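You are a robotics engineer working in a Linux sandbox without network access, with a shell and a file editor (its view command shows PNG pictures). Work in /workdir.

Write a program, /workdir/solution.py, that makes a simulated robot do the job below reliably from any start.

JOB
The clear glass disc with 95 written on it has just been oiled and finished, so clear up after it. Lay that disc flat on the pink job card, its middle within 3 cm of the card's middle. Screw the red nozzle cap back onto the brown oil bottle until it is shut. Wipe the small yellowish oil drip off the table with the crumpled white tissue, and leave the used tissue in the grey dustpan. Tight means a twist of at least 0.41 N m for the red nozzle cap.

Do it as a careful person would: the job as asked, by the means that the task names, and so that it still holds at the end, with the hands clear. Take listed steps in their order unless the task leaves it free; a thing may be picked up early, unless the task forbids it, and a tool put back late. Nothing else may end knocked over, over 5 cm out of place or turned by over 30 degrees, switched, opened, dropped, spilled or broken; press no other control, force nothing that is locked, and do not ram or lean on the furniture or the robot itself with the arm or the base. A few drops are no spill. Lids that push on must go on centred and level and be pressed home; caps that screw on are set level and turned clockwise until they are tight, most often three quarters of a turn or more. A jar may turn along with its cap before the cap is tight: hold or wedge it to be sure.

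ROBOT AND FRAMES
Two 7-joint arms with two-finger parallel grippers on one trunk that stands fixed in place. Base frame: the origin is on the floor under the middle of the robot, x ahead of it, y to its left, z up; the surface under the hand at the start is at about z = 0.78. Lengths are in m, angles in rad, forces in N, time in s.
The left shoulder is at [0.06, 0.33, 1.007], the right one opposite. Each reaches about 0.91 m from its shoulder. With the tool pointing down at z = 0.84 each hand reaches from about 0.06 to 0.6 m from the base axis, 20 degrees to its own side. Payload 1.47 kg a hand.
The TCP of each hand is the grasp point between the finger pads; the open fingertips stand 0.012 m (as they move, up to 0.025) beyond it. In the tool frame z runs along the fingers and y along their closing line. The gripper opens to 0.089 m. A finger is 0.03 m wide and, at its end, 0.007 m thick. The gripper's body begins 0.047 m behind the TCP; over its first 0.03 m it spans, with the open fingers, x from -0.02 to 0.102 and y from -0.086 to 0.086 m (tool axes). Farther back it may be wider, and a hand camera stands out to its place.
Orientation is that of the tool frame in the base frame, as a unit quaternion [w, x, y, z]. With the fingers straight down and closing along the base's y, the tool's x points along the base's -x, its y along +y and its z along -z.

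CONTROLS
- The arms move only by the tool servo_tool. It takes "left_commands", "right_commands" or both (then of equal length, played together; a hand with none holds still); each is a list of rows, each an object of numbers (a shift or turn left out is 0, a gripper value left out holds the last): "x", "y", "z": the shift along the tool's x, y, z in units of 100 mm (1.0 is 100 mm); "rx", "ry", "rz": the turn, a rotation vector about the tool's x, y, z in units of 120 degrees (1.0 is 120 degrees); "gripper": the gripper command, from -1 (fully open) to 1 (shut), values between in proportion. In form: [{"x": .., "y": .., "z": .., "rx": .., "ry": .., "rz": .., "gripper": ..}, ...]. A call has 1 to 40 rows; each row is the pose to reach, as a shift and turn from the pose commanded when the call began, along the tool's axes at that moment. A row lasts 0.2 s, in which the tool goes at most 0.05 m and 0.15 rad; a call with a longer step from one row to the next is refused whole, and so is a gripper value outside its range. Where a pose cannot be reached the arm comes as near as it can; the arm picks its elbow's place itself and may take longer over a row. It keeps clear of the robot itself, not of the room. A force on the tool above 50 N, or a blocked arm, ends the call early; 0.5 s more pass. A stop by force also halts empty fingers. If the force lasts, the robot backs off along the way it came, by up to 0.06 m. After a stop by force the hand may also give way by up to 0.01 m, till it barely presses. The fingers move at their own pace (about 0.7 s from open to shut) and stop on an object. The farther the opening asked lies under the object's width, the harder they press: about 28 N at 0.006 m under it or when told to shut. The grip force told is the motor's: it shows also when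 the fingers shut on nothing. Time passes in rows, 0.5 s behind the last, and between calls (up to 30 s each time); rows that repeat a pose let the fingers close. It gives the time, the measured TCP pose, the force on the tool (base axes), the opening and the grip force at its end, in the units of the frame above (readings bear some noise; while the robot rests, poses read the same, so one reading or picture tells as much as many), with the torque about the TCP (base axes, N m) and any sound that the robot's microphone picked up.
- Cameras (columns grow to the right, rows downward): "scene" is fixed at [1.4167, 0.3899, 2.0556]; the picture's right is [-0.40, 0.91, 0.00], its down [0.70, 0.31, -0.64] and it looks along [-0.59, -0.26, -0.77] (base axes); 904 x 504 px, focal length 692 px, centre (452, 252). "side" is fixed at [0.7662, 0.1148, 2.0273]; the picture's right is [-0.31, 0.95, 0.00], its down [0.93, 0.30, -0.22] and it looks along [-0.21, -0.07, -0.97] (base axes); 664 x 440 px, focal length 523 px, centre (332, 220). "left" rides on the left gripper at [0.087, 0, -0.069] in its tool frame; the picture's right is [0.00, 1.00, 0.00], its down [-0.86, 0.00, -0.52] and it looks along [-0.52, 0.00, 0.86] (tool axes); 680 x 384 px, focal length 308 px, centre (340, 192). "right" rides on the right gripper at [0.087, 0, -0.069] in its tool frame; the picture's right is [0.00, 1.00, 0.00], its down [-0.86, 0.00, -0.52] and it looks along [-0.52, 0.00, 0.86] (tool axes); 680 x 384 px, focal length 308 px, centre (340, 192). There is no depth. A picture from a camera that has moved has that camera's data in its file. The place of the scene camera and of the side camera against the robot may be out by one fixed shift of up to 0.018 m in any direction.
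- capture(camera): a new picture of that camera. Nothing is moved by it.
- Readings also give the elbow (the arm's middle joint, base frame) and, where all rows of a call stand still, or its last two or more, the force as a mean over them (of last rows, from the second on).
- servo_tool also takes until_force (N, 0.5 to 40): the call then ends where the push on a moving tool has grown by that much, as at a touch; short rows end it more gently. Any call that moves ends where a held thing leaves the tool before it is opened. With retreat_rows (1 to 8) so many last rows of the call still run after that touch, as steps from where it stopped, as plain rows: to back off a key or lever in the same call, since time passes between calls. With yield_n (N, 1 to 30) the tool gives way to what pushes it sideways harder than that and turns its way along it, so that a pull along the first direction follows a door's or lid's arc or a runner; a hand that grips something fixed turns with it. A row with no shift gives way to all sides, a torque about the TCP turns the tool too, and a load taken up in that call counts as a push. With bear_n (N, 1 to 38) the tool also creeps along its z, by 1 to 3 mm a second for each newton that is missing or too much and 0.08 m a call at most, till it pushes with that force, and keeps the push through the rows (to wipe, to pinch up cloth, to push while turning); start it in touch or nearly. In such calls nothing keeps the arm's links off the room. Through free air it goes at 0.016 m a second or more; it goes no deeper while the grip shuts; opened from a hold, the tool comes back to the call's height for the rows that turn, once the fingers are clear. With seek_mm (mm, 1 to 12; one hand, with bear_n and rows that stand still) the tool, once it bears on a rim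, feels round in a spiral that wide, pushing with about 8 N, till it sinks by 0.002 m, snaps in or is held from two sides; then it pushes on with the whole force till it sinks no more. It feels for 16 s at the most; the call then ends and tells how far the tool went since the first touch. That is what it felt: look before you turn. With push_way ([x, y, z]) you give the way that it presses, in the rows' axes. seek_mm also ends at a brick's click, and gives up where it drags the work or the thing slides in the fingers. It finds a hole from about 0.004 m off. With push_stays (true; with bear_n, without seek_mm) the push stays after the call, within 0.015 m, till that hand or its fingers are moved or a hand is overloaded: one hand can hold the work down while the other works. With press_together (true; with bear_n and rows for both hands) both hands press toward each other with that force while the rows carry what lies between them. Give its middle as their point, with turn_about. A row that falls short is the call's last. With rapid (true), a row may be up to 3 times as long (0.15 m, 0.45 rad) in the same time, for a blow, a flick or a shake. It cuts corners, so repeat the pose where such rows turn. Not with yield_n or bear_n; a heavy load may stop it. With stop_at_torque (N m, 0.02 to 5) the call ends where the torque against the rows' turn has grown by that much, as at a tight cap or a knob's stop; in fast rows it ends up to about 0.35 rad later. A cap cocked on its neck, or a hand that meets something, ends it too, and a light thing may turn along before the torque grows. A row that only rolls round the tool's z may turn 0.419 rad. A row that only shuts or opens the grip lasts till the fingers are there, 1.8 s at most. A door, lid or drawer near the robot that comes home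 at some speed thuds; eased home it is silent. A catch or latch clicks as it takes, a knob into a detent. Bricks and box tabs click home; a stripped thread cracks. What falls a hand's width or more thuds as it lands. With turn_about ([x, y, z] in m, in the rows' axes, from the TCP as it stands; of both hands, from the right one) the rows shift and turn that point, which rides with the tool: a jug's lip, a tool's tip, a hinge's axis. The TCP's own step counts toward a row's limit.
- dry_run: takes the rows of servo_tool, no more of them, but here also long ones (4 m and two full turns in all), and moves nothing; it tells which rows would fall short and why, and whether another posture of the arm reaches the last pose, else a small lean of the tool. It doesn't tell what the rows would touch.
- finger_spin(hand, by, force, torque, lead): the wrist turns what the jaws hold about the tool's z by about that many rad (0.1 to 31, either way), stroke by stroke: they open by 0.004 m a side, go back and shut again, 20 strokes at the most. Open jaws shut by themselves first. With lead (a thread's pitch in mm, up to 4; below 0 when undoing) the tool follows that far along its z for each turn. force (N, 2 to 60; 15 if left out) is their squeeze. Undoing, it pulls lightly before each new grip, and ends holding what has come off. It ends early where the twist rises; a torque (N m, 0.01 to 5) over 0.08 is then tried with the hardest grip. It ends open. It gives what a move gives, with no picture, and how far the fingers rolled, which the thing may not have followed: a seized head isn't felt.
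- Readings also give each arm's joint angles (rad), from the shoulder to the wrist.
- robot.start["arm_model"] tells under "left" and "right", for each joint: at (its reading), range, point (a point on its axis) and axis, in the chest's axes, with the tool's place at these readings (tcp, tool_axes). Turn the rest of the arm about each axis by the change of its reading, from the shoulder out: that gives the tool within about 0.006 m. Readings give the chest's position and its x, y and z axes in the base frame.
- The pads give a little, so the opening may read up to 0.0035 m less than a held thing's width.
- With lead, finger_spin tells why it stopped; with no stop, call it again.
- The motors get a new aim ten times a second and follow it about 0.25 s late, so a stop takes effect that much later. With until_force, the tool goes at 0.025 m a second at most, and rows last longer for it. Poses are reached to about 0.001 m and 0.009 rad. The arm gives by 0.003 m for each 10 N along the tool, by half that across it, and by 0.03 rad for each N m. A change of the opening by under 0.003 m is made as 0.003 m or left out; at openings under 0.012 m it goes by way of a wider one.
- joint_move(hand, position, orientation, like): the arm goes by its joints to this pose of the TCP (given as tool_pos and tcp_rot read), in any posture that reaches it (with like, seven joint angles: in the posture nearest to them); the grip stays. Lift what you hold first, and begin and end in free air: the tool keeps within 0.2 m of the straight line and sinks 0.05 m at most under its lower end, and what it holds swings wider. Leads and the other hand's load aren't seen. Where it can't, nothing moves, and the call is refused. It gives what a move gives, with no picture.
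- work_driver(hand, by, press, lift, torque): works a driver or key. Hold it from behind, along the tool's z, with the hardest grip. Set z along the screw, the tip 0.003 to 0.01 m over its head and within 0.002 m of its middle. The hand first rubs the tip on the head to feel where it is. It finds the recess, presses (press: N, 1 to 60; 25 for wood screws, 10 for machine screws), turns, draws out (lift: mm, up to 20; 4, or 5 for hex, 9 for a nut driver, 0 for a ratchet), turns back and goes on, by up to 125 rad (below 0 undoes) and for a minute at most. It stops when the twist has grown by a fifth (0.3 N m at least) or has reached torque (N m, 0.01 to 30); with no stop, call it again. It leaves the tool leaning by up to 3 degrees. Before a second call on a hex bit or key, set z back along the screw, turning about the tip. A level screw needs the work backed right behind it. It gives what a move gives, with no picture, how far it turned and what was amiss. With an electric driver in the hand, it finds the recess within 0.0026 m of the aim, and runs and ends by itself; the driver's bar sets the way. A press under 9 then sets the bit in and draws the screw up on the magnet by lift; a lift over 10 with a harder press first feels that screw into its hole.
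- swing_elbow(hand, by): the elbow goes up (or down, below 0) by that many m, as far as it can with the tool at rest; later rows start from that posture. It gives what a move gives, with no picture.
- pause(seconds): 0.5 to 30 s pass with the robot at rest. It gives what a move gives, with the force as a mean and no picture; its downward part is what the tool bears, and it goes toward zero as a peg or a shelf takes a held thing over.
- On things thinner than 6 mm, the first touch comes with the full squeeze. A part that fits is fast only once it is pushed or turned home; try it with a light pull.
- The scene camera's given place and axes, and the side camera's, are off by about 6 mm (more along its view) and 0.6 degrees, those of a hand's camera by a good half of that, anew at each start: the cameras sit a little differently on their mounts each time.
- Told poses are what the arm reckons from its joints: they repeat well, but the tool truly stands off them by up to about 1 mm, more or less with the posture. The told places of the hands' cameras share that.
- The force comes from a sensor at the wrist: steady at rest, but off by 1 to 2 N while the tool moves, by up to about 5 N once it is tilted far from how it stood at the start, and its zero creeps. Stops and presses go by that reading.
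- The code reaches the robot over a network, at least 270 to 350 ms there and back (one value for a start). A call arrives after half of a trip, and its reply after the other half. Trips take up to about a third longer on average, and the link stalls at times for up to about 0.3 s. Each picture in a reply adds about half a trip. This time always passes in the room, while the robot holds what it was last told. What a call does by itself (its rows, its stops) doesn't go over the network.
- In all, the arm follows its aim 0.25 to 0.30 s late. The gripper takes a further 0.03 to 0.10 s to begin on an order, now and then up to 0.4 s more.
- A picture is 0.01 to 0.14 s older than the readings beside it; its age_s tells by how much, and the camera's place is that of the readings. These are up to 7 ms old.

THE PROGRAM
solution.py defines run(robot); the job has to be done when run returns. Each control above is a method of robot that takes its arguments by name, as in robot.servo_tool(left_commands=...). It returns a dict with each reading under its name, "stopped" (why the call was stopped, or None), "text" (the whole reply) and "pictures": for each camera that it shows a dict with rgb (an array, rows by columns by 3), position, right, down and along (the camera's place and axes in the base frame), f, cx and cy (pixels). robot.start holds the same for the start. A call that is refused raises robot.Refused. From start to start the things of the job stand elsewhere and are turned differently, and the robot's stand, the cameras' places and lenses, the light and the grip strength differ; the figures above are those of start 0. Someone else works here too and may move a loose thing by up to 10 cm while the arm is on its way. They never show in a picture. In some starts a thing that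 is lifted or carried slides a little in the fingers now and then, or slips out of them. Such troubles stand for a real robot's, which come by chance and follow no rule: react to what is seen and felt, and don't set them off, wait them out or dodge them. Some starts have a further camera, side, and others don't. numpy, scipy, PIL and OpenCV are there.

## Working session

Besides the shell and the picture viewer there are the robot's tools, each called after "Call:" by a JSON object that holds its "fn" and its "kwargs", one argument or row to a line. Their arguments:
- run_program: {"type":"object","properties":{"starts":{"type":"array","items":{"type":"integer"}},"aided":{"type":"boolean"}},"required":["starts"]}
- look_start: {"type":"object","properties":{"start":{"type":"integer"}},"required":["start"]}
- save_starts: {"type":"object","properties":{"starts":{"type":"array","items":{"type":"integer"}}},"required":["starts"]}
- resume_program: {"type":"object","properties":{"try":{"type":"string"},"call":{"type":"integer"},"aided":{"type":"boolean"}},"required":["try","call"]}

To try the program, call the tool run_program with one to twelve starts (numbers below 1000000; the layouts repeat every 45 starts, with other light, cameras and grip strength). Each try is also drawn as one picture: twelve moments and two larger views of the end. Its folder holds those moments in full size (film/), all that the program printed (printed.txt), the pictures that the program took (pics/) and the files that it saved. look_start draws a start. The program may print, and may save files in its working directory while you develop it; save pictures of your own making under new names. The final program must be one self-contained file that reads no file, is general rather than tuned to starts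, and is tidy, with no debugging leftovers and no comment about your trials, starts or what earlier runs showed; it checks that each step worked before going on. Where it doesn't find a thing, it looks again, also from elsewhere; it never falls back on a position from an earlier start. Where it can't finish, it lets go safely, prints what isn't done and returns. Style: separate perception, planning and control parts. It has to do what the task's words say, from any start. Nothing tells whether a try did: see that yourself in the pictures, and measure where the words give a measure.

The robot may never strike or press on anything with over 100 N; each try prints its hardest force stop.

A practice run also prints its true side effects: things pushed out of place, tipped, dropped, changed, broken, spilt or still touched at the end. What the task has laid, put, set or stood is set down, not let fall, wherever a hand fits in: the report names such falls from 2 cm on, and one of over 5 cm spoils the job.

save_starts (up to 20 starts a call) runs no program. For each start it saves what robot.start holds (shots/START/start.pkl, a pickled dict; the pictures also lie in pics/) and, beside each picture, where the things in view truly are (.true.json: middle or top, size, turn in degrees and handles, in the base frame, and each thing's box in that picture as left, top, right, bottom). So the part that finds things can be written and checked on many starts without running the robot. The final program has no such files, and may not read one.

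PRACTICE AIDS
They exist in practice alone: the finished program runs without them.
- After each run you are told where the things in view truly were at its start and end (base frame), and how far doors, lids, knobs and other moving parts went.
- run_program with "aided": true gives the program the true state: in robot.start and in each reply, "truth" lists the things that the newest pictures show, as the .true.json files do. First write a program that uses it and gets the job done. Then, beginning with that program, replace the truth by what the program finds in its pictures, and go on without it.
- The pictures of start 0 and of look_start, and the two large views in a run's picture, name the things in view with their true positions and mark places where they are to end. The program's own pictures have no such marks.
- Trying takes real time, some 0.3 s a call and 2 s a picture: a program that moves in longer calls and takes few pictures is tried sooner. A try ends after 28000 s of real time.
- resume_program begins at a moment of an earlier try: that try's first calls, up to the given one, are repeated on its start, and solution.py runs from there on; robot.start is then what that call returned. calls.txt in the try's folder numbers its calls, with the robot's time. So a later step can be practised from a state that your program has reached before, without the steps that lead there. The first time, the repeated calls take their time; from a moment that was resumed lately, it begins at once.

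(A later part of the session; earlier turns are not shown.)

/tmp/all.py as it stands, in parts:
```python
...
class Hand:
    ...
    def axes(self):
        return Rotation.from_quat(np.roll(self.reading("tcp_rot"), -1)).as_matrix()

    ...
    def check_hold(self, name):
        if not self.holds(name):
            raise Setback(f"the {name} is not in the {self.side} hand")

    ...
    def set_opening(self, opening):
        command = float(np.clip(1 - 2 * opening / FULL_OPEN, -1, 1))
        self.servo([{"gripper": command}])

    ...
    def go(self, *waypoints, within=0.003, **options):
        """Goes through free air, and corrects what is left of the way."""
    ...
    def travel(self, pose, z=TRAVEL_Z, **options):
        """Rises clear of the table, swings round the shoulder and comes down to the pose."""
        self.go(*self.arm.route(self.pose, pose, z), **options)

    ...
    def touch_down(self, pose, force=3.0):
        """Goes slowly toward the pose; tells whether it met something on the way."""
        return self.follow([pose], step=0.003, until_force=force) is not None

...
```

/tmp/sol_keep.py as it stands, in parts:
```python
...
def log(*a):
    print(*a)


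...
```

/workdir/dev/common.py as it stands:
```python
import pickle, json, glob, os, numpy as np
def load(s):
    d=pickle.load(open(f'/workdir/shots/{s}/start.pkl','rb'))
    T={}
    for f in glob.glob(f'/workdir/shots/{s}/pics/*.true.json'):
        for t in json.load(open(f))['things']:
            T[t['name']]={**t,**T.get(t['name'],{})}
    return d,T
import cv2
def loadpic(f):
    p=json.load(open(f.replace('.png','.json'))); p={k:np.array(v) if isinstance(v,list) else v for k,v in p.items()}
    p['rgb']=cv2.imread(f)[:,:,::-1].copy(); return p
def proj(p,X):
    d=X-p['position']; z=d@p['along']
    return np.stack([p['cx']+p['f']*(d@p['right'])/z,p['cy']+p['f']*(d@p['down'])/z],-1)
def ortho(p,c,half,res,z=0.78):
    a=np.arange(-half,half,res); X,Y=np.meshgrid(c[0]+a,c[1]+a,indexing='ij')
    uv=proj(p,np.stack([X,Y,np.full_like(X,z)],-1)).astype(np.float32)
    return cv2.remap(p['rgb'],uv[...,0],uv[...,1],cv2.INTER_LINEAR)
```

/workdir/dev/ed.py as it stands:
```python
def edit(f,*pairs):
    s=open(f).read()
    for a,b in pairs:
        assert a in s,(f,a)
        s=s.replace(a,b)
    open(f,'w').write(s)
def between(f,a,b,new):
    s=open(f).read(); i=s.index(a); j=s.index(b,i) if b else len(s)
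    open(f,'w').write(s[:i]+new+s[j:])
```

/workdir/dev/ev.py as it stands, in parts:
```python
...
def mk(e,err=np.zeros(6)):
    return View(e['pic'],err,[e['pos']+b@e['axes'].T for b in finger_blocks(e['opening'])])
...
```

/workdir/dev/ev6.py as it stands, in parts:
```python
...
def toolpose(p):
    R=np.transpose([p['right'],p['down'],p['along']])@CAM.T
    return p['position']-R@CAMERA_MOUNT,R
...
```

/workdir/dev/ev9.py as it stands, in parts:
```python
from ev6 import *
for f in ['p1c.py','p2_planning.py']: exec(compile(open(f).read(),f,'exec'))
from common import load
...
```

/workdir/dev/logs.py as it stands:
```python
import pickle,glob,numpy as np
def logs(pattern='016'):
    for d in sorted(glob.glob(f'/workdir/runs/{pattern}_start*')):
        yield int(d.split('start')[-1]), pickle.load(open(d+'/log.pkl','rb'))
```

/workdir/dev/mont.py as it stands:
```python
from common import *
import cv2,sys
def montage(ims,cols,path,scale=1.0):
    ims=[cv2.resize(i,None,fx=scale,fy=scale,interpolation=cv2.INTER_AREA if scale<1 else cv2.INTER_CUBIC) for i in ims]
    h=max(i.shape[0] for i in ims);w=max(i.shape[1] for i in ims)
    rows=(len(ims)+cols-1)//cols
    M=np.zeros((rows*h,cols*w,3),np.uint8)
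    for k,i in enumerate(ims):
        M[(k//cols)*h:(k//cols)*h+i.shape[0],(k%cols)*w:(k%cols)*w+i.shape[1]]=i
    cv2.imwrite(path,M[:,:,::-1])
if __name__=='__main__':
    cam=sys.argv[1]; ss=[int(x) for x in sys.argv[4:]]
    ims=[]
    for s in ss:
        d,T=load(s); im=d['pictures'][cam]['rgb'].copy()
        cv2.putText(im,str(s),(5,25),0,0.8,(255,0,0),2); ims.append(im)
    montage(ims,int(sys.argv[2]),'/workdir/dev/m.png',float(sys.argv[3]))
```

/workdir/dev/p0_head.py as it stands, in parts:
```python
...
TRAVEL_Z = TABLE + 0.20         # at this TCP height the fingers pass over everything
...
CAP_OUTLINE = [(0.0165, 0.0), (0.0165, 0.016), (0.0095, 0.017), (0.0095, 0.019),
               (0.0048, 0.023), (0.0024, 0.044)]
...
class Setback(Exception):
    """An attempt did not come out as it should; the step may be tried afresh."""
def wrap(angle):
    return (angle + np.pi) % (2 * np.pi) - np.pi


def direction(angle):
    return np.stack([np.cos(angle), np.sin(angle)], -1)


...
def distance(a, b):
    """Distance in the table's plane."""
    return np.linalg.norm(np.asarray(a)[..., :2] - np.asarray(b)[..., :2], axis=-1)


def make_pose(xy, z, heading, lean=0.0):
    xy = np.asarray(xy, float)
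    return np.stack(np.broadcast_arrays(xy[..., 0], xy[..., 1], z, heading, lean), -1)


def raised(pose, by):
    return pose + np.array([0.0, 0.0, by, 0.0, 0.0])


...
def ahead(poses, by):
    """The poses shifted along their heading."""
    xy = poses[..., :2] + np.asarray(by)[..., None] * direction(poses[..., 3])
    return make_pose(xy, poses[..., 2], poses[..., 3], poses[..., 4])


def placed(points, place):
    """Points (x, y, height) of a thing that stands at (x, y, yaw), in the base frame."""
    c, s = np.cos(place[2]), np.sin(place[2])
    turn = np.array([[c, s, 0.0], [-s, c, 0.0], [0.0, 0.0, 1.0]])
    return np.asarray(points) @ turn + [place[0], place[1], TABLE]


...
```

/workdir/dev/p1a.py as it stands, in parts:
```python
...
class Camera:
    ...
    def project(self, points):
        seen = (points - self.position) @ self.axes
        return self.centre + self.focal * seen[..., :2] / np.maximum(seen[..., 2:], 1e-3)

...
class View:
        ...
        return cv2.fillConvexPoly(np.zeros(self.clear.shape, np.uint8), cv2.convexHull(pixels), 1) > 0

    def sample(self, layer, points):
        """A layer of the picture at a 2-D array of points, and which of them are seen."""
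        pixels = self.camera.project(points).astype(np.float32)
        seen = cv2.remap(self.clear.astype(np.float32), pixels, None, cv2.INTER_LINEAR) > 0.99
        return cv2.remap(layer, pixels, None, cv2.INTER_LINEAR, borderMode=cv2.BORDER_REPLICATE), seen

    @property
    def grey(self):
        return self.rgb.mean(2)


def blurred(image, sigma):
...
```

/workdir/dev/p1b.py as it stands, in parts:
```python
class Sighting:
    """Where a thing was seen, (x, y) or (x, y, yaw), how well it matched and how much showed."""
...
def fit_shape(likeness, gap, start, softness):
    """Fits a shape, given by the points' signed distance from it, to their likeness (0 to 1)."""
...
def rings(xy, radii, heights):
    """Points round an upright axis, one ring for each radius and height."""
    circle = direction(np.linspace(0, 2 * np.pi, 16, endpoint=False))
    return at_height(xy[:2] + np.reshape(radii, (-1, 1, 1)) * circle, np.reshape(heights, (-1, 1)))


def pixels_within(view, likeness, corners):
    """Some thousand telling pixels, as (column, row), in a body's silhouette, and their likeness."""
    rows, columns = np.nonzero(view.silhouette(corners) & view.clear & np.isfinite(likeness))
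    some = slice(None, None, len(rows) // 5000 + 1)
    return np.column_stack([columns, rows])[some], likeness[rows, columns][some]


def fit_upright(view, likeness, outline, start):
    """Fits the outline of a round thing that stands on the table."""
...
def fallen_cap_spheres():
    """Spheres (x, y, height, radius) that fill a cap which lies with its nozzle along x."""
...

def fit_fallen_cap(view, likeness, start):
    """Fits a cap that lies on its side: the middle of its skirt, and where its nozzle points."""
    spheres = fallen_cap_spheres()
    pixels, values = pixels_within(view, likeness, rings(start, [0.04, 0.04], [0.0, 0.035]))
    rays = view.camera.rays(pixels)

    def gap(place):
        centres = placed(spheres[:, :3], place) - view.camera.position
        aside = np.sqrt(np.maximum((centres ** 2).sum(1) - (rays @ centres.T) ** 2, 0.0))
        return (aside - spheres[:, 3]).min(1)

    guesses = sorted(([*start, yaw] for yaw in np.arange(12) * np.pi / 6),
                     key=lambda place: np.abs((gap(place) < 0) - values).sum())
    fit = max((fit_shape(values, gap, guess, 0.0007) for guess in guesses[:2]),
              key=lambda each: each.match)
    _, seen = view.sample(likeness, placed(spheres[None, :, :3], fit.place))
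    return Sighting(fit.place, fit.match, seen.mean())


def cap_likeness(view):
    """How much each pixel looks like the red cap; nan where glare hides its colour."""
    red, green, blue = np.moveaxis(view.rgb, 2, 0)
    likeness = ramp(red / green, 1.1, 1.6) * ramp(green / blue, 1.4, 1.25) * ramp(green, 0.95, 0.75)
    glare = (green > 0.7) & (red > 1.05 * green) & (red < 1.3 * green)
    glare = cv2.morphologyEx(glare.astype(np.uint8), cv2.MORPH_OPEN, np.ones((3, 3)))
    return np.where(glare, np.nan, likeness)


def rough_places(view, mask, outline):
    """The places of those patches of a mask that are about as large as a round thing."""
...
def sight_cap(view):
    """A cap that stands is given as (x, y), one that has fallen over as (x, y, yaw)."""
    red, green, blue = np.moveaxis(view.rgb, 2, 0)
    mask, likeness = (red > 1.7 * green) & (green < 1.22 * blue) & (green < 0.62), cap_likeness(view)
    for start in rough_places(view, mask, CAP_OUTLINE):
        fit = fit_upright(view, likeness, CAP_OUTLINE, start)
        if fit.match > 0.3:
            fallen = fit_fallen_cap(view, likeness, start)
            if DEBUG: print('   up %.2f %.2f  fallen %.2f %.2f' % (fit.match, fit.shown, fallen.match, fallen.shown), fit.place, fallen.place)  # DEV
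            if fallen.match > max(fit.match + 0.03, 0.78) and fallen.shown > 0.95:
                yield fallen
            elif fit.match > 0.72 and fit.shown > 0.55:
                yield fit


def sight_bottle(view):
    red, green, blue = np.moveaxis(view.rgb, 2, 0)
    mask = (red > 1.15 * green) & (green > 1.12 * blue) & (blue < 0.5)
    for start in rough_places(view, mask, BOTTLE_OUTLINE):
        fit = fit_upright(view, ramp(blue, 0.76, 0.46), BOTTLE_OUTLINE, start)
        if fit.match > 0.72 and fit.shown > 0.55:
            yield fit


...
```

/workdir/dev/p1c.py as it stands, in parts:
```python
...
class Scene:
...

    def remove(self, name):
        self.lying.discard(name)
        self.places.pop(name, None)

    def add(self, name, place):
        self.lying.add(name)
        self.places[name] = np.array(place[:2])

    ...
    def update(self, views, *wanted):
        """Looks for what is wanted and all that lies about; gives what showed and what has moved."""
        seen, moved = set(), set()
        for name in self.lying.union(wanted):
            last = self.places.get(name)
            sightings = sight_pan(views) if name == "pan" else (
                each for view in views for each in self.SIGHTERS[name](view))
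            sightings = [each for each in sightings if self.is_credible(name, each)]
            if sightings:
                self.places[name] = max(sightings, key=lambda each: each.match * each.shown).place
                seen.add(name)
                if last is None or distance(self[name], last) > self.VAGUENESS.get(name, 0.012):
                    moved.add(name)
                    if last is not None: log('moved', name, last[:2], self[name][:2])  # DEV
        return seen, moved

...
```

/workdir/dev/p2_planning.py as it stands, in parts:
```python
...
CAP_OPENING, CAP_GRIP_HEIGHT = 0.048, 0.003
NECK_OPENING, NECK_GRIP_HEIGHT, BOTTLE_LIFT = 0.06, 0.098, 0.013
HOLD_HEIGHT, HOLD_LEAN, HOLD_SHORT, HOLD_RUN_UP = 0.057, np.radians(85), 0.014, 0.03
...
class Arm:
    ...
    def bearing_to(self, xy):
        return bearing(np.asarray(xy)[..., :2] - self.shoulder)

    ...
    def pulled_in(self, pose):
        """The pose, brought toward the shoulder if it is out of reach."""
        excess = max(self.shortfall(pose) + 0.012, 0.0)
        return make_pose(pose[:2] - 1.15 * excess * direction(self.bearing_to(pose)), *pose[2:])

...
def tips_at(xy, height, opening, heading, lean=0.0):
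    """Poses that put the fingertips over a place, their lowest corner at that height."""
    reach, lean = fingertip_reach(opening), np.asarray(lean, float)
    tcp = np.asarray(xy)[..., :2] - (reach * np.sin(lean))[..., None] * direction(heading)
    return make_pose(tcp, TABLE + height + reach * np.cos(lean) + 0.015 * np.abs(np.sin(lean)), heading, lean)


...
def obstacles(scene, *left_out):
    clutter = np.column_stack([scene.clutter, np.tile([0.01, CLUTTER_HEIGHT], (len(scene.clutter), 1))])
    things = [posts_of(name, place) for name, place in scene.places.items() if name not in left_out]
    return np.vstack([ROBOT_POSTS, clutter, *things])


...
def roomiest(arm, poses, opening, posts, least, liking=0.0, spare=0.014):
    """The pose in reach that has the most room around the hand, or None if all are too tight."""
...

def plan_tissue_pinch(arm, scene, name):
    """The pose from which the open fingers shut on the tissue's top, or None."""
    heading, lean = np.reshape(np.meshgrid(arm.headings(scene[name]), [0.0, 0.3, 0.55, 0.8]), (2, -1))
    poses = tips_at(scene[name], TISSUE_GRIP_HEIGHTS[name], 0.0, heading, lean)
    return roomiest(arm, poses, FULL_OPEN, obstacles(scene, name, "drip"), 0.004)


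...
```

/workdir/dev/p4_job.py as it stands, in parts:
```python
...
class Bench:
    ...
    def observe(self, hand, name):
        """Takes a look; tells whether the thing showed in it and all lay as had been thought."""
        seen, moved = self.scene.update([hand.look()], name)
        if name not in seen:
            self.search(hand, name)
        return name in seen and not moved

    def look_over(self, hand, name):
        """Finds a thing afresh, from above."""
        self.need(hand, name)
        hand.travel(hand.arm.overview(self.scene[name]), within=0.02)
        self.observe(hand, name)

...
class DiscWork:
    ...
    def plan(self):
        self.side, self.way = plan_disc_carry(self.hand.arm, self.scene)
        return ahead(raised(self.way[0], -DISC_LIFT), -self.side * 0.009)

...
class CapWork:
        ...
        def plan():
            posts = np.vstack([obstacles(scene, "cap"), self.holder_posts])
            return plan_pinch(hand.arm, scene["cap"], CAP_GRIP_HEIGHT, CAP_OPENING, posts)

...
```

```bash
cd /workdir/dev; cat p4_job.py
```

```text
# ======================================================================================
# The job
# ======================================================================================

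ATTEMPTS = 6
LOOKOUT_Z = TABLE + 0.30
# Lookouts of the left hand as (x, y, heading, lean), angles in degrees; the right's mirror them.
LOOKOUTS = [(0.34, 0.20, -150, 20), (0.42, 0.28, -75, 20), (0.56, 0.22, 0, 35)]
FURTHER_LOOKOUTS = [(0.76, 0.22, -10, 40), (0.30, 0.42, 60, 20), (0.30, 0.10, -90, 20),
                    (0.50, 0.00, -60, 25), (0.60, 0.45, 10, 25), (0.74, 0.05, -30, 40)]
PARKING = (0.30, 0.52, 10, 0)

DISC_TOLERANCE = 0.02
SEATED_HEIGHT = 0.099           # of the cap's lower edge, dropped over the neck but not yet turned
SCREWING_TORQUE, PROOF_TORQUE = 0.55, 0.47
LEAST_TURN = np.pi              # a cap that jams sooner is cocked
OIL_TRACE = 0.3e-4              # m^2


class Bench:
    """Both hands and what they know of the table.  Finds things and brings a hand to them."""

    def __init__(self, robot):
        link = Link(robot)
        self.left, self.right = Hand(link, "left"), Hand(link, "right")
        self.scene = Scene()
        self.upright_posture = self.right.reading("joint angles")

    @staticmethod
    def station(hand, spot):
        x, y, heading, lean = spot
        side = hand.arm.outward
        return make_pose((x, side * y), LOOKOUT_Z, side * np.radians(heading), np.radians(lean))

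    def park(self, hand):
        pose = self.station(hand, PARKING)
        if hand.miss(pose) > 0.02:
            hand.travel(pose, within=0.02)

    def withdraw(self):
        """Takes both hands out of the way; a bottle that is held is left standing."""
        left, right = self.left, self.right
        if left.opening < CAP_OPENING:
            left.set_opening(CAP_OPENING)
        self.park(left)
        if right.pose[4] > STEEPEST_UPRIGHT_LEAN:
            right.set_opening(FULL_OPEN)
            back = ahead(right.pose, -HOLD_RUN_UP)
            right.go(back, make_pose(back[:2], SWING_Z, *back[3:]), step=0.025, within=0.03)
            right.swing(self.station(right, PARKING), self.upright_posture)
        self.park(right)

    def survey(self):
        """Looks the table over with both hands, and learns from that how their cameras sit."""
        views = []
        for hand, spots in ((self.right, LOOKOUTS + FURTHER_LOOKOUTS[:1]), (self.left, LOOKOUTS)):
            own = [hand.look()]
            hand.set_opening(0.0)
            for spot in spots:
                hand.travel(self.station(hand, spot), within=0.02)
                own.append(hand.look())
            hand.mount_error = find_mount_error(own)
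            for view in own:
                view.camera = view.told.remounted(hand.mount_error)
            views += own
            if hand is self.right:
                self.park(hand)
        self.upright_posture = self.right.reading("joint angles")
        self.scene.update(views, "pan")
        self.scene.note_clutter(views)
        if len(self.scene.places) < 7: log('survey misses', {*self.scene.lying, 'pan'} - set(self.scene.places))  # DEV

    def search(self, hand, name):
        """Looks around the thing's last place, then from all lookouts, until it shows."""
        last = self.scene.places.pop(name, None)
        log('search', name)  # DEV
        near = [] if last is None else [hand.arm.overview(last, turn) for turn in (0.0, -0.8, 0.8)]
        views = []
        for pose in near + [self.station(hand, spot) for spot in FURTHER_LOOKOUTS + LOOKOUTS]:
            hand.travel(pose, z=TABLE + 0.27, within=0.03)
            views.append(hand.look())
            # The dustpan may be too large for one view.
            seen, _ = self.scene.update(views if name == "pan" else views[-1:], name)
            if name in seen:
                log('found', name, self.scene[name])  # DEV
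                return
        raise Setback(f"the {name} is nowhere to be seen")

    def need(self, hand, name):
        if name not in self.scene.places:
            self.search(hand, name)

    def observe(self, hand, name):
        """Takes a look; tells whether the thing showed in it and all lay as had been thought."""
        seen, moved = self.scene.update([hand.look()], name)
        if name not in seen:
            self.search(hand, name)
        return name in seen and not moved

    def look_over(self, hand, name):
        """Finds a thing afresh, from above."""
        self.need(hand, name)
        hand.travel(hand.arm.overview(self.scene[name]), within=0.02)
        self.observe(hand, name)

    def close_in(self, hand, name, plan, opening, z=TRAVEL_Z):
        """Brings the open hand to just above its planned grasp, looking from afar and from near."""
        self.need(hand, name)
        hand.set_opening(opening)
        for _ in range(5):
            pose, planned_for = plan(), self.scene[name]
            if pose is None:
                raise Setback(f"there is no room to take the {name}")
            hand.travel(hand.arm.pulled_in(raised(pose, max(z - pose[2], 0.1))), z=z)
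            if not self.observe(hand, name):
                continue
            hand.go(hand.arm.pulled_in(raised(shifted(pose, self.scene[name] - planned_for), 0.055)))
            if self.observe(hand, name):
                return shifted(pose, self.scene[name] - planned_for)
        raise Setback(f"the {name} does not stay in one place")


class DiscWork:
    """The left hand lays the glass disc on the job card."""

    def __init__(self, bench):
        self.bench, self.scene, self.hand = bench, bench.scene, bench.left
        self.side, self.way = None, None

    def lay(self):
        self.bench.need(self.hand, "card")
        if self.way is None or not self.is_on_card():
            self.carry(self.take())
            if not self.is_on_card():
                raise Setback("the disc does not lie on the card's middle")

    def is_on_card(self):
        hand, scene = self.hand, self.scene
        hand.travel(hand.arm.overview(scene["card"]), within=0.02)
        seen, _ = scene.update([hand.look()])
        for name in {"card", "disc"} - seen:
            self.bench.search(hand, name)
        log('disc off card %.4f' % distance(scene["disc"], scene["card"]))  # DEV
        return distance(scene["disc"], scene["card"]) < DISC_TOLERANCE

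    def plan(self):
        self.side, self.way = plan_disc_carry(self.hand.arm, self.scene)
        return ahead(raised(self.way[0], -DISC_LIFT), -self.side * 0.009)

    def take(self):
        """The open fingers come down beside the disc and slide onto it; gives their height."""
        hand = self.hand
        pose = self.bench.close_in(hand, "disc", self.plan, FULL_OPEN)
        hand.go(raised(pose, 0.012), within=0.0015)
        if not hand.touch_down(raised(pose, -0.008)) or hand.pose[2] > pose[2] + 0.005:
            raise Setback("the fingers did not come down beside the disc")
        pose[2] = hand.pose[2] + 0.0003
        hand.follow([ahead(pose, self.side * 0.014)], step=0.004)
        hand.set_opening(0.07)
        return pose[2]

    def carry(self, z):
        hand, way = self.hand, raised(self.way, z + DISC_LIFT - self.way[0, 2])
        try:
            hand.check_hold("disc")
            hand.go(raised(hand.pose, DISC_LIFT), step=0.006)
            hand.check_hold("disc")
            hand.go(*way[1:], step=0.02, turn=0.08)
            hand.check_hold("disc")
        finally:
            if hand.holds("disc"):
                hand.touch_down(raised(hand.pose, z - 0.006 - hand.pose[2]))
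            hand.set_opening(FULL_OPEN)
            self.scene.add("disc", ahead(hand.pose, self.side * DISC_OFFSET))
            hand.follow([ahead(raised(hand.pose, 0.001), -self.side * 0.012)], step=0.004)


class CapWork:
    """The right hand holds the bottle from the side while the left screws the cap on."""

    def __init__(self, bench):
        self.bench, self.scene = bench, bench.scene
        self.hand, self.holder = bench.left, bench.right
        self.bottle_home = None         # where the bottle stood, if it had to be shifted
        self.holder_posts = None
        self.grasp = None               # the pose in which the fingers are round the seated cap

    def screw_on(self):
        bench, scene = self.bench, self.scene
        if "cap" in scene.lying:
            bench.look_over(self.hand, "cap")
        bench.look_over(self.hand, "bottle")
        place = plan_bottle_place(self.holder.arm, self.hand.arm, scene)
        if distance(place, scene["bottle"]) > 0:
            if self.bottle_home is None:
                self.bottle_home = scene["bottle"]
            self.shift_bottle(place)
        self.hold_bottle()
        scene.lying.remove("bottle")
        try:
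            if "cap" in scene.lying:
                self.set_cap_on()
            else:
                self.return_to_cap()
            self.tighten()
        finally:
            scene.lying.add("bottle")
        bench.withdraw()

    def put_bottle_back(self):
        if self.bottle_home is not None:
            self.shift_bottle(self.bottle_home)
            self.bench.park(self.hand)

    def shift_bottle(self, goal):
        """Carries the bottle by its neck, just over the table, without turning it."""
        hand, scene = self.hand, self.scene
        pose = self.bench.close_in(
            hand, "bottle", lambda: plan_bottle_shift(hand.arm, scene, goal), NECK_OPENING)
        hand.go(pose, step=0.015, within=0.0015)
        hand.set_opening(0.0)
        try:
            hand.check_hold("bottle's neck")
            hand.go(raised(pose, BOTTLE_LIFT), step=0.005)
            hand.go(raised(shifted(pose, goal - scene["bottle"]), BOTTLE_LIFT), step=0.008)
            hand.check_hold("bottle's neck")
        finally:
            if hand.holds("bottle's neck"):
                hand.touch_down(raised(hand.pose, -BOTTLE_LIFT - 0.007))
            scene.add("bottle", scene["bottle"] + hand.pose[:2] - pose[:2])
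            hand.set_opening(NECK_OPENING)
            hand.go(hand.arm.pulled_in(raised(hand.pose, 0.07)))
        self.bench.look_over(hand, "bottle")
        if distance(scene["bottle"], goal) > 0.012:
            raise Setback("the bottle does not stand where it was put")

    def capping_heading(self, hold):
        """With this heading the left fingers leave the holder's view of the cap free."""
        toward = self.hand.arm.bearing_to(self.scene["bottle"])
        return toward + np.clip(wrap(hold[3] - toward), -WRIST_RANGE, WRIST_RANGE)

    def hold_bottle(self):
        """Each hand finds the bottle with its own camera, and the right one takes hold of it."""
        hand, holder, scene = self.hand, self.holder, self.scene
        bottle = scene["bottle"]
        plan = plan_hold(holder.arm, hand.arm, scene, bottle)
        if plan is None:
            raise Setback("there is no room to hold the bottle")
        pose, posture, self.holder_posts = plan
        hand.set_opening(CAP_OPENING)
        hand.travel(hand.arm.pulled_in(make_pose(bottle, TRAVEL_Z, self.capping_heading(pose))))
        if not self.bench.observe(hand, "bottle"):
            raise Setback("things have been moved")
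        pose, bottle = shifted(pose, scene["bottle"] - bottle), scene["bottle"]
        self.bench.park(hand)
        holder.set_opening(FULL_OPEN)
        holder.swing(raised(ahead(pose, -HOLD_RUN_UP), SWING_Z - pose[2]), posture)
        across, aim = direction(pose[3] + np.pi / 2), pose
        for height, guard in ((0.09, {}), (0.0, {"until_force": 10.0})):
            holder.go(raised(ahead(aim, -HOLD_RUN_UP), height), step=0.025, **guard)
            seen = [each.place for each in sight_bottle(holder.look())
                    if distance(each.place, bottle) < 0.014]
            if not seen:
                raise Setback("the bottle is not where it stood")
            aim = shifted(pose, across * (across @ (seen[0] - bottle)))
        holder.go(aim, step=0.012, within=0.001)
        holder.set_opening(0.0)
        holder.check_hold("bottle")

    def cap_is_down(self):
        """Whether the holder sees the cap over the neck, and not on its rim or missing."""
        hold = self.holder.pose
        height = cap_foot_height(self.holder.look(), ahead(hold, HOLD_SHORT)[:2], hold[3])
        log('cap height %.4f' % height, end='; ')  # DEV
        return SEATED_HEIGHT - 0.008 < height < SEATED_HEIGHT + 0.005

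    def take_cap(self):
        """Gives how far ahead of the TCP the cap's axis is held."""
        hand, scene = self.hand, self.scene

        def plan():
            posts = np.vstack([obstacles(scene, "cap"), self.holder_posts])
            return plan_pinch(hand.arm, scene["cap"], CAP_GRIP_HEIGHT, CAP_OPENING, posts)

        pose = self.bench.close_in(hand, "cap", plan, CAP_OPENING, HIGH_CARRY_Z)
        hand.go(raised(pose, 0.006), step=0.02, within=0.001)
        if not hand.touch_down(raised(pose, -0.01)) or hand.pose[2] > pose[2] + 0.002:
            raise Setback("the fingers did not come down beside the cap")
        hand.go(raised(hand.pose, CAP_GRIP_HEIGHT))
        hand.set_opening(0.0)
        hand.check_hold("cap")
        view, pose = hand.look(), hand.pose
        fit = fit_upright(view, cap_likeness(view), CAP_OUTLINE, pose[:2])
        offset = (fit.place - pose[:2]) @ direction(pose[3])
        if fit.match < 0.6 or abs(offset) > 0.005:
            raise Setback("the cap is not in the middle of the fingers")
        return offset

    def set_cap_on(self):
        hand, scene = self.hand, self.scene
        offset, pickup = self.take_cap(), hand.pose
        on_table = make_pose(scene["bottle"], pickup[2], self.capping_heading(self.holder.pose))
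        above = raised(ahead(on_table, -offset), BOTTLE_HEIGHT + 0.016)
        posts = np.vstack([obstacles(scene, "cap", "bottle"), self.holder_posts])
        z = plan_carry_height(hand.arm, pickup, above, posts, 0.033, CAP_LOAD)
        try:
            hand.travel(above, z=z, step=0.025, within=0.0008)
            hand.check_hold("cap")
            hand.touch_down(raised(above, -0.032), 4.0)
            self.seat_cap()
        except Setback:
            if hand.holds("cap"):
                hand.travel(raised(pickup, 0.02), z=z, step=0.025)
                hand.touch_down(raised(pickup, -0.005))
            else:
                scene.add("cap", hand.pose)
            raise
        scene.remove("cap")
        log('seated off', (hand.pose[:2] - above[:2]) * 1000)  # DEV
        self.grasp = ahead(raised(hand.pose, pickup[2] + SEATED_HEIGHT - hand.pose[2]), offset)
        hand.set_opening(0.042)
        hand.go(self.grasp, within=0.0008)

    def seat_cap(self):
        """Feels round on the bottle's rim until the cap has dropped over the neck."""
        for _ in range(3):
            self.hand.check_hold("cap")
            if self.cap_is_down():
                return
            self.hand.servo([{}] * 3, bear_n=8.0, seek_mm=6.0)
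        if not self.cap_is_down():
            raise Setback("the cap did not drop onto the neck")

    def return_to_cap(self):
        """Brings the fingers round a cap that an earlier attempt has left on the neck."""
        if not self.cap_is_down():
            self.scene.add("cap", self.scene["bottle"])
            raise Setback("the cap is no longer on the bottle")
        pose = make_pose(self.scene["bottle"], self.grasp[2], self.capping_heading(self.holder.pose))
        self.hand.travel(raised(pose, 0.06), z=HIGH_CARRY_Z)
        self.hand.go(pose, step=0.01, until_force=8.0)

    def tighten(self):
        hand, turned = self.hand, 0.0
        for _ in range(4):
            turned += hand.spin(12.0, SCREWING_TORQUE)
            tight = hand.meets_twist(PROOF_TORQUE)
            log('tight', tight, hand.reading("gripper_force"))  # DEV
            if tight and turned > LEAST_TURN:
                break
            if tight:
                hand.spin(-turned - 0.5, 2 * SCREWING_TORQUE)
                hand.set_opening(0.0)
                self.seat_cap()
                turned = 0.0
        else:
            raise Setback("the cap does not get tight")
        hand.set_opening(CAP_OPENING)
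        hand.go(hand.arm.pulled_in(raised(hand.pose, 0.05)))
        if not self.cap_is_down():
            raise Setback("the cap is not down on the bottle")


class OilWork:
    """The right hand wipes the drip up with the tissue and leaves that in the dustpan."""

    def __init__(self, bench):
        self.bench, self.scene, self.hand = bench, bench.scene, bench.right
        self.tissue = "tissue"          # the name it goes by: once gripped it looks different
        self.pickup = None

    def have_tissue(self):
        """Takes the tissue by its top, unless the fingers hold it."""
        hand, scene, name = self.hand, self.scene, self.tissue
        if hand.holds("tissue"):
            return
        scene.lying.add(name)
        pose = self.bench.close_in(hand, name, lambda: plan_tissue_pinch(hand.arm, scene, name), FULL_OPEN)
        hand.go(pose, step=0.02, until_force=10.0)
        hand.set_opening(0.0)
        log('tissue grip', hand.opening)  # DEV
        scene.remove(name)
        self.tissue, self.pickup = "used tissue", pose
        self.carry(hand.arm.pulled_in(raised(pose, 0.04)))

    def carry(self, *waypoints, **options):
        """Goes through the poses with the tissue; if it is lost on the way, notes where."""
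        try:
            self.hand.go(*waypoints, **{"step": 0.025, **options})
            self.hand.check_hold("tissue")
        except Setback:
            if not self.hand.holds("tissue"):
                self.scene.add(self.tissue, self.hand.pose)
            raise

    def carry_low(self, pose, **options):
        arm, start = self.hand.arm, self.hand.pose
        z = plan_carry_height(arm, start, pose, obstacles(self.scene, "drip"), 0.0, TISSUE_LOAD)
        self.carry(*arm.route(start, pose, z), **options)

    def wipe(self):
        hand, scene = self.hand, self.scene
        if "drip" in scene.lying:
            self.bench.look_over(hand, "drip")
            scene.lying.remove("drip")
        self.have_tissue()
        site = oily = scene["drip"]
        for _ in range(3):
            way = plan_wipe(hand.arm, scene, oily)
            self.carry_low(raised(way[0], 0.04))
            self.carry(way[0], step=0.015)
            self.carry(*way, raised(way[-1], 0.04), step=0.01)
            self.carry_low(plan_glance(hand.arm, scene, site), within=0.01)
            left = oil_left(hand.look(), site)
            log('oil left', left)  # DEV
            if left is None:
                raise Setback("the wiped place cannot be seen")
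            area, oily = left
            if area < OIL_TRACE:
                scene.remove("drip")
                return
        raise Setback("there is still oil on the table")

    def bin_tissue(self):
        hand, scene = self.hand, self.scene
        self.have_tissue()
        self.bench.need(hand, "pan")
        self.carry_low(hand.arm.overview(scene["pan"]), within=0.02)
        self.bench.observe(hand, "pan")
        pose = plan_pan_drop(hand.arm, scene)
        self.carry_low(hand.arm.pulled_in(raised(pose, 0.07)), within=0.01)
        self.carry(pose, step=0.015, within=0.008, until_force=6.0)
        self.release()
        self.bench.look_over(hand, "pan")
        self.bench.observe(hand, self.tissue)
        log('in pan', rectangle_gap(scene[self.tissue], scene["pan"], PAN_BED))  # DEV
        if rectangle_gap(scene[self.tissue], scene["pan"], PAN_BED) > 0:
            raise Setback("the tissue does not lie in the dustpan")
        scene.remove(self.tissue)
        self.bench.park(hand)

    def release(self):
        self.hand.set_opening(DROP_OPENING)
        self.scene.add(self.tissue, self.hand.pose)

    def put_tissue_down(self):
        """Lays a tissue that is still held back where it was taken."""
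        if self.hand.holds("tissue"):
            self.carry_low(raised(self.pickup, 0.04), within=0.01)
            self.hand.touch_down(self.pickup)
            self.release()


def persist(bench, step):
    """Tries a step until its own checks pass; tells whether they did."""
    for _ in range(ATTEMPTS):
        try:
            step()
            return True
        except Setback as setback:
            print(f"Setback: {setback}.")
            with suppress(Setback):
                bench.withdraw()
    return False


def run(robot):
    bench = Bench(robot)
    disc, cap, oil = DiscWork(bench), CapWork(bench), OilWork(bench)
    steps = [("look the table over", bench.survey),
             ("lay the disc on the job card", disc.lay),
             ("screw the cap onto the bottle", cap.screw_on),
             ("put the bottle back in its place", cap.put_bottle_back),
             ("wipe the drip up", oil.wipe),
             ("leave the tissue in the dustpan", oil.bin_tissue),
             ("see that the disc is still on the card", disc.lay)]
    steps = dev_steps(steps, locals())  # DEV
    while steps and persist(bench, steps[0][1]):
        steps.pop(0)
    for tidy in (oil.put_tissue_down, bench.withdraw):
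        with suppress(Setback):
            tidy()
    print("Not done: " + "; ".join(what for what, _ in steps) + "." if steps else "All done.")
```

```bash
cd /workdir/dev; cat ev11.py; cat ev6.py | head -40; cat mp.py; ls ../runs | tail -30; ls ../runs/023_start3/pics | tail; cat ../runs/023_start3/calls.txt | tail -12
```

```text
from ev6 import *
import ev; ev.DEBUG=1
for f in sorted(glob.glob('../runs/023_start3/pics/*_left.png'))[-4:]:
    p=loadpic(f); pos,R=toolpose(p); t=time.time(); list(sight_cap(mk(dict(pic=p,pos=pos,axes=R,opening=.045)))); print(time.time()-t)
for run in ['../runs/020_start114','../runs/020_start101','../runs/022_start120','../runs/022_start131']:
    V,err=runviews(run,'left'); print(run)
    for f,p,pos,R in V[:14]:
        list(sight_cap(mk(dict(pic=p,pos=pos,axes=R,opening=.05),err)))
from ev import *
from common import loadpic
import glob,os
np.set_printoptions(precision=4,suppress=True,linewidth=200)
CAM=np.array([[0,1,0],[-0.857,0,-0.515],[-0.515,0,0.857]]).T
def toolpose(p):
    R=np.transpose([p['right'],p['down'],p['along']])@CAM.T
    return p['position']-R@CAMERA_MOUNT,R
def runviews(run,side):
    fs=sorted(glob.glob(f'{run}/pics/*_{side}.png'))[1:]
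    out=[]
    for i,f in enumerate(fs):
        p=loadpic(f); pos,R=toolpose(p); out.append((f,p,pos,R))
    n=5 if side=='right' else 4
    err=find_mount_error([mk(dict(pic=p,pos=pos,axes=R,opening=0.0887 if i==0 else 0)) for i,(f,p,pos,R) in enumerate(out[:n])])
    return out,err
def cap_foot(view, axis, heading, dbg=None):
    heights, across = np.arange(0.108, 0.14, 0.0004), np.arange(-0.02, 0.0201, 0.0004)
    plane = at_height(axis + across[:, None] * direction(heading + np.pi / 2), heights[:, None])
    red, green, blue = np.moveaxis(view.sample(blurred(view.rgb, 1.0), plane)[0], 2, 0)
    cap = ramp(red / green, 1.15, 1.5) * ramp(green / blue, 1.45, 1.25)
    widths = cap.sum(1) * 0.0004
    if dbg is not None: dbg.append(np.hstack([np.clip(np.dstack([red,green,blue])*120,0,255),np.dstack([cap*255]*3)]).astype(np.uint8)[::-1])
    return heights[0] + 0.0004 * ramp(widths, 0.012, 0.016).sum() - 0.022
if __name__=='__main__':
    ims=[]
    for run in sorted(glob.glob('../runs/020_*')+glob.glob('../runs/018_*')):
        V,err=runviews(run,'right'); o=[]; k=0; row=[]
        for f,p,pos,R in V:
            if abs(R[2,2])<0.2:
                k+=1
                if k>2:
                    h=bearing(R[:2,2]); o.append(cap_foot(View(p,err),pos[:2]+0.014*direction(h),h,row))
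        ims+=(row+[row[0]*0]*4)[:4]
        print(run[8:],np.array(o))
    montage(ims,8,'m.png',1.0)
"""mp.py RUN cols scale n1 n2 ... : montage of a run's pictures (by number; negative = from the end)"""
from mont import *
import glob
fs=sorted(glob.glob(f'/workdir/runs/{sys.argv[1]}/pics/*.png')); ims=[]
for n in map(int,sys.argv[4:]):
    f=fs[n] if n<0 else [f for f in fs if int(os.path.basename(f)[:3])==n][0]
    im=cv2.imread(f)[:,:,::-1].copy(); cv2.putText(im,os.path.basename(f)[:-4],(5,25),0,0.8,(255,255,0),2); ims.append(im)
montage(ims,int(sys.argv[2]),'/workdir/dev/m.png',float(sys.argv[3]))
016_start8
017_start0
017_start13
017_start2
017_start23
018_start0
018_start2
018_start23
019_start15
019_start27
019_start29
020_start100
020_start101
020_start102
020_start103
020_start104
020_start107
020_start110
020_start114
021_start107
022_start119
022_start120
022_start121
022_start123
022_start126
022_start131
023_start3
023_start5
023_start6
023_start9
029_left.json
029_left.png
037_left.json
037_left.png
040_left.json
040_left.png
042_left.json
042_left.png
045_left.json
045_left.png
23 47.0 s servo_tool
24 48.3 s servo_tool
25 50.0 s servo_tool
26 52.4 s servo_tool
27 54.5 s servo_tool
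28 54.8 s capture
29 61.0 s pause
30 61.3 s capture
31 63.9 s servo_tool
32 64.2 s capture
33 66.2 s servo_tool
34 66.5 s capture
```

```bash
cd /workdir/dev; cat > ev12.py <<'E'
from ev6 import *
import ev
ims=[]
for f in sorted(glob.glob('../runs/023_start3/pics/*_left.png'))[-4:]:
    p=loadpic(f); pos,R=toolpose(p); v=mk(dict(pic=p,pos=pos,axes=R,opening=.045))
    L=cap_likeness(v); c=v.camera.project(np.array([.503,.272,.795])).astype(int)
    im=p['rgb'].copy()
    fit=fit_fallen_cap(v,L,np.array([.503,.272]))
    sp=fallen_cap_spheres(); cen=placed(sp[:,:3],fit.place)
    l=np.dstack([np.nan_to_num(L,nan=.5)*255]*3).astype(np.uint8); l[~v.clear]//=2; l[~v.clear,2]=100
    l2=l.copy()
    for q,r in zip(cen,sp[:,3]):
        px=v.camera.project(q); rr=r*v.camera.focal/((q-v.camera.position)@v.camera.axes[:,2])
        cv2.circle(l2,tuple(px.astype(int).tolist()),int(rr),(0,255,0),1)
    s=80
    def crop(a):
        a=np.pad(a,((s,s),(s,s),(0,0))); return a[c[1]:c[1]+2*s,c[0]:c[0]+2*s]
    ims+=[crop(im),crop(l),crop(l2)]; print(fit.place,fit.match,fit.shown,pos)
montage(ims,6,'m.png',1.6)
E
cat ev.py | head -20; python3 ev12.py
```

```text
import sys,time,pickle
from logs import logs
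from mont import montage
DEBUG=0
exec(open("p0_head.py").read())
for f in ['p1a.py','p1b.py']:
    try: src=open(f).read()
    except FileNotFoundError: continue
    exec(compile(src,f,'exec'))
def mk(e,err=np.zeros(6)):
    return View(e['pic'],err,[e['pos']+b@e['axes'].T for b in finger_blocks(e['opening'])])
def show(v):
    im=np.clip(v.rgb*120,0,255).astype(np.uint8); im[~v.clear,2]=200; return im
def allviews(pattern='016'):
    E=pickle.load(open('E.pkl','rb'))
    for s,L in logs(pattern):
        T={}
        for e in L:
            for t in e['truth']: T[t['name']]={**T.get(t['name'],{}),**t}
        for k,e in enumerate(L):
[0.4944 0.2726 4.4445] 0.7371201967514617 1.0 [0.339  0.3158 1.0509]
[0.4948 0.2726 4.4113] 0.7222305728414906 1.0 [0.339  0.3158 1.0509]
[0.4987 0.2708 3.8949] 0.6143854044184832 1.0 [0.5019 0.271  0.9813]
[0.4993 0.2699 3.6649] 0.6152591773178447 1.0 [0.5016 0.2703 0.8708]
```

View /workdir/dev/m.png

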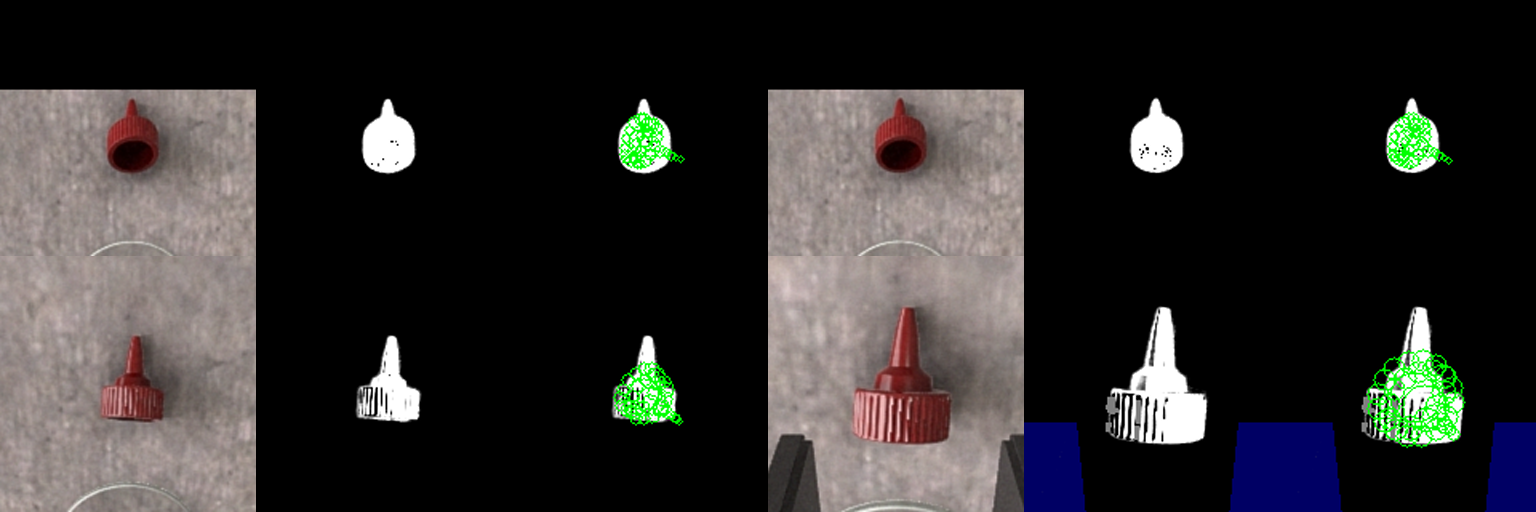

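```bash
cd /workdir/dev; cat > ev13.py <<'E'
from ev6 import *
for f in sorted(glob.glob('../runs/023_start3/pics/*_left.png'))[-3:]:
    p=loadpic(f); pos,R=toolpose(p); view=mk(dict(pic=p,pos=pos,axes=R,opening=.045))
    likeness=cap_likeness(view)
    red, green, blue = np.moveaxis(view.rgb, 2, 0)
    mask=(red > 1.7 * green) & (green < 1.22 * blue) & (green < 0.62)
    for start in rough_places(view,mask,CAP_OUTLINE):
        print('start',start, fit_upright(view,likeness,CAP_OUTLINE,start).match)
        spheres = fallen_cap_spheres()
        pixels, values = pixels_within(view, likeness, rings(start, [0.04, 0.04], [0.0, 0.035]))
        rays = view.camera.rays(pixels)
        def gap(place):
            centres = placed(spheres[:, :3], place) - view.camera.position
            aside = np.sqrt(np.maximum((centres ** 2).sum(1) - (rays @ centres.T) ** 2, 0.0))
            return (aside - spheres[:, 3]).min(1)
        for yaw in np.arange(12)*np.pi/6:
            g=[*start,yaw]; t=time.time(); fit=fit_shape(values,gap,g,0.0007)
            print('  %.2f %6.1f'%(yaw,np.abs((gap(g) < 0) - values).sum()),fit.place,'%.2f %.2fs'%(fit.match,time.time()-t))
E
python3 ev13.py
```

```text
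start [0.4944 0.2705] 0.8585384042789549
  0.00   95.9 [ 0.4928  0.2706 -0.0667] 0.86 0.04s
  0.52  159.6 [0.4924 0.2704 0.1608] 0.78 0.12s
  1.05  184.2 [0.4929 0.2698 0.7544] 0.72 0.08s
  1.57  219.3 [0.4935 0.2672 1.3804] 0.66 0.09s
  2.09  224.2 [0.4957 0.2672 2.0065] 0.65 0.05s
  2.62  238.5 [0.4968 0.2669 2.187 ] 0.64 0.12s
  3.14  231.1 [0.4976 0.2708 3.2546] 0.63 0.08s
  3.67  222.8 [0.4952 0.2725 4.2657] 0.71 0.12s
  4.19  180.2 [0.4948 0.2724 4.3993] 0.72 0.07s
  4.71  172.1 [0.4937 0.2726 4.7562] 0.73 0.03s
  5.24  142.0 [0.4933 0.271  5.379 ] 0.77 0.08s
  5.76  136.1 [0.4925 0.2708 5.8372] 0.78 0.09s
start [0.501  0.2688] 0.6017041879529308
  0.00  335.6 [ 0.494   0.2706 -0.0563] 0.79 0.06s
  0.52  454.3 [ 0.494   0.2706 -0.0563] 0.79 0.09s
  1.05  428.6 [0.5003 0.2666 1.6898] 0.57 0.18s
  1.57  362.0 [0.5001 0.2676 1.9008] 0.59 0.15s
  2.09  298.8 [0.4992 0.2689 2.2559] 0.63 0.10s
  2.62  323.7 [0.4993 0.2689 2.2583] 0.63 0.14s
  3.14  340.9 [0.4983 0.2702 3.1037] 0.60 0.16s
  3.67  313.8 [0.4992 0.271  3.9029] 0.61 0.11s
  4.19  335.6 [0.4988 0.2708 3.9444] 0.61 0.16s
  4.71  362.3 [0.4985 0.2702 4.7382] 0.54 0.12s
  5.24  378.0 [0.4985 0.2686 5.0478] 0.54 0.13s
  5.76  440.8 [0.494  0.2706 6.2269] 0.79 0.08s
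start [0.5015 0.269 ] 0.6035489398648476
  0.00  380.8 [ 0.4935  0.2699 -0.0581] 0.73 0.09s
  0.52  570.5 [ 0.4934  0.2699 -0.0588] 0.74 0.10s
  1.05  557.8 [0.4994 0.2664 1.8817] 0.60 0.20s
  1.57  446.5 [0.4996 0.2668 1.9444] 0.60 0.13s
  2.09  376.0 [0.4997 0.2667 1.9575] 0.60 0.13s
  2.62  364.0 [0.498  0.2692 2.5283] 0.62 0.14s
  3.14  380.6 [0.4985 0.2692 3.2304] 0.60 0.07s
  3.67  368.4 [0.4985 0.27   3.6639] 0.62 0.07s
  4.19  388.1 [0.4995 0.2685 4.1795] 0.58 0.05s
  4.71  409.0 [0.4981 0.2685 4.6891] 0.57 0.15s
  5.24  457.4 [0.4975 0.2692 4.8982] 0.56 0.19s
  5.76  503.3 [0.4935 0.2699 6.2247] 0.73 0.12s
```

```bash
cd /workdir/dev; cat > /tmp/e.py <<'E'
from ed import *
between('p1b.py','def fit_fallen_cap','def cap_likeness','''def fit_fallen_cap(view, likeness, start):
    """Fits a cap that lies on its side: the middle of its skirt, and where its nozzle points."""
    spheres = fallen_cap_spheres()
    likeness = cv2.morphologyEx(np.nan_to_num(likeness), cv2.MORPH_CLOSE, np.ones((5, 5)))
    pixels, values = pixels_within(view, likeness, rings(start, [0.04, 0.04], [0.0, 0.035]))
    rays = view.camera.rays(pixels)

    def gap(place):
        centres = placed(spheres[:, :3], place) - view.camera.position
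        aside = np.sqrt(np.maximum((centres ** 2).sum(1) - (rays @ centres.T) ** 2, 0.0))
        return (aside - spheres[:, 3]).min(1)

    fit = max((fit_shape(values, gap, [*(start - 0.006 * direction(yaw)), yaw], 0.0007)
               for yaw in np.arange(10) * np.pi / 5), key=lambda each: each.match)
    _, seen = view.sample(likeness, placed(spheres[None, :, :3], fit.place))
    return Sighting(fit.place, fit.match, seen.mean())


''')
between('p1b.py','        if fit.match > 0.3:\n            fallen','def sight_bottle','''        if fit.match > 0.72 and fit.shown > 0.55:
            yield fit
        elif fit.match > 0.45 and fit.shown > 0.9:
            fallen = fit_fallen_cap(view, likeness, start)
            log('up %.2f fallen %.2f %.2f' % (fit.match, fallen.match, fallen.shown), fallen.place)  # DEV
            if fallen.match > 0.8 and fallen.shown > 0.95:
                yield fallen


''')
edit('p1c.py',('''                if last is None or distance(self[name], last) > self.VAGUENESS.get(name, 0.012):
''','''                if (last is None or len(last) != len(self[name])
                        or distance(self[name], last) > self.VAGUENESS.get(name, 0.012)):
'''),
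('''    def remove(self, name):''','''    @property
    def cap_has_fallen(self):
        return len(self.places.get("cap", ())) == 3

    def remove(self, name):'''))
edit('p2_planning.py',('''def plan_tissue_pinch''','''def plan_righting(arm, scene):
    """Poses to take a fallen cap by its skirt, and to set it down tipped toward its foot."""
    cap, posts = scene["cap"], obstacles(scene, "cap")
    toward = arm.bearing_to(cap)
    by, angle, turn = np.reshape(np.meshgrid([0.0, 0.05, 0.1], np.arange(8) * np.pi / 4, [-0.5, 0, 0.5]), (3, -1))
    spots = cap[:2] + by[:, None] * direction(angle)
    for from_nozzle, first_lean, last_lean in np.radians(RIGHTINGS):
        heading = toward + wrap(cap[2] + from_nozzle - toward)
        grasp = ahead(tips_at(cap, CAP_GRIP_HEIGHT, CAP_OPENING, heading, first_lean), 0.006 * np.sin(first_lean))
        drops = tips_at(spots, 0.0, CAP_OPENING, toward + turn, last_lean)
        drop = roomiest(arm, drops, CAP_OPENING, posts + [0.0, 0.0, 0.01, 0.0], 0.005, -0.1 * by)
        if drop is not None and roomiest(arm, grasp[None], CAP_OPENING, posts, 0.005) is not None:
            return grasp, drop
    raise Setback("there is no room to stand the cap up")


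def plan_tissue_pinch'''),
('''NECK_OPENING, NECK''','''# Ways to stand a fallen cap up, in degrees: heading against its nozzle, first lean, last lean.
RIGHTINGS = [(0, -35, 60), (180, 55, -35), (0, -15, 60), (180, 40, -35)]
NECK_OPENING, NECK'''))
edit('p4_job.py',('''        if "cap" in scene.lying:
            bench.look_over(self.hand, "cap")
        bench.look_over(self.hand, "bottle")
''','''        if "cap" in scene.lying and not scene.cap_has_fallen:
            bench.look_over(self.hand, "cap")
        if scene.cap_has_fallen:
            self.stand_cap_up()
        bench.look_over(self.hand, "bottle")
'''),
('''    def put_bottle_back(self):''','''    def stand_cap_up(self):
        """Takes the fallen cap by its skirt and tips it so far that it rocks onto its foot."""
        hand, scene = self.hand, self.scene
        hand.set_opening(CAP_OPENING)
        above = make_pose(scene["cap"], TRAVEL_Z, hand.arm.bearing_to(scene["cap"]))
        hand.travel(hand.arm.pulled_in(above), within=0.01)
        self.bench.observe(hand, "cap")
        if not scene.cap_has_fallen:
            return
        grasp, drop = plan_righting(hand.arm, scene)
        log('righting', scene["cap"], grasp, drop)  # DEV
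        hand.travel(raised(grasp, 0.04))
        hand.touch_down(grasp)
        hand.set_opening(0.0)
        try:
            hand.check_hold("cap")
            hand.travel(raised(drop, 0.02), step=0.025)
            hand.touch_down(raised(drop, -0.005))
        finally:
            scene.add("cap", hand.pose)
            hand.set_opening(CAP_OPENING)
            hand.go(hand.arm.pulled_in(raised(hand.pose, 0.07)), within=0.01)
        self.bench.look_over(hand, "cap")

    def put_bottle_back(self):'''),
('''        def plan():
            posts =''','''        def plan():
            if scene.cap_has_fallen:
                raise Setback("the cap has fallen over")
            posts ='''))
E
PYTHONPATH=. python3 /tmp/e.py; grep -n "^def log\|^log" ev.py; sed -i 's/^DEBUG=0/DEBUG=0; log=print/' ev.py; python3 ev11.py
```

```text
0.15817666053771973
0.1446232795715332
up 0.60 fallen 0.88 1.00 [ 0.494   0.2707 -0.0591]
1.2413115501403809
up 0.60 fallen 0.86 1.00 [ 0.4935  0.2703 -0.0535]
1.36073899269104
../runs/020_start114
../runs/020_start101
../runs/022_start120
../runs/022_start131
```

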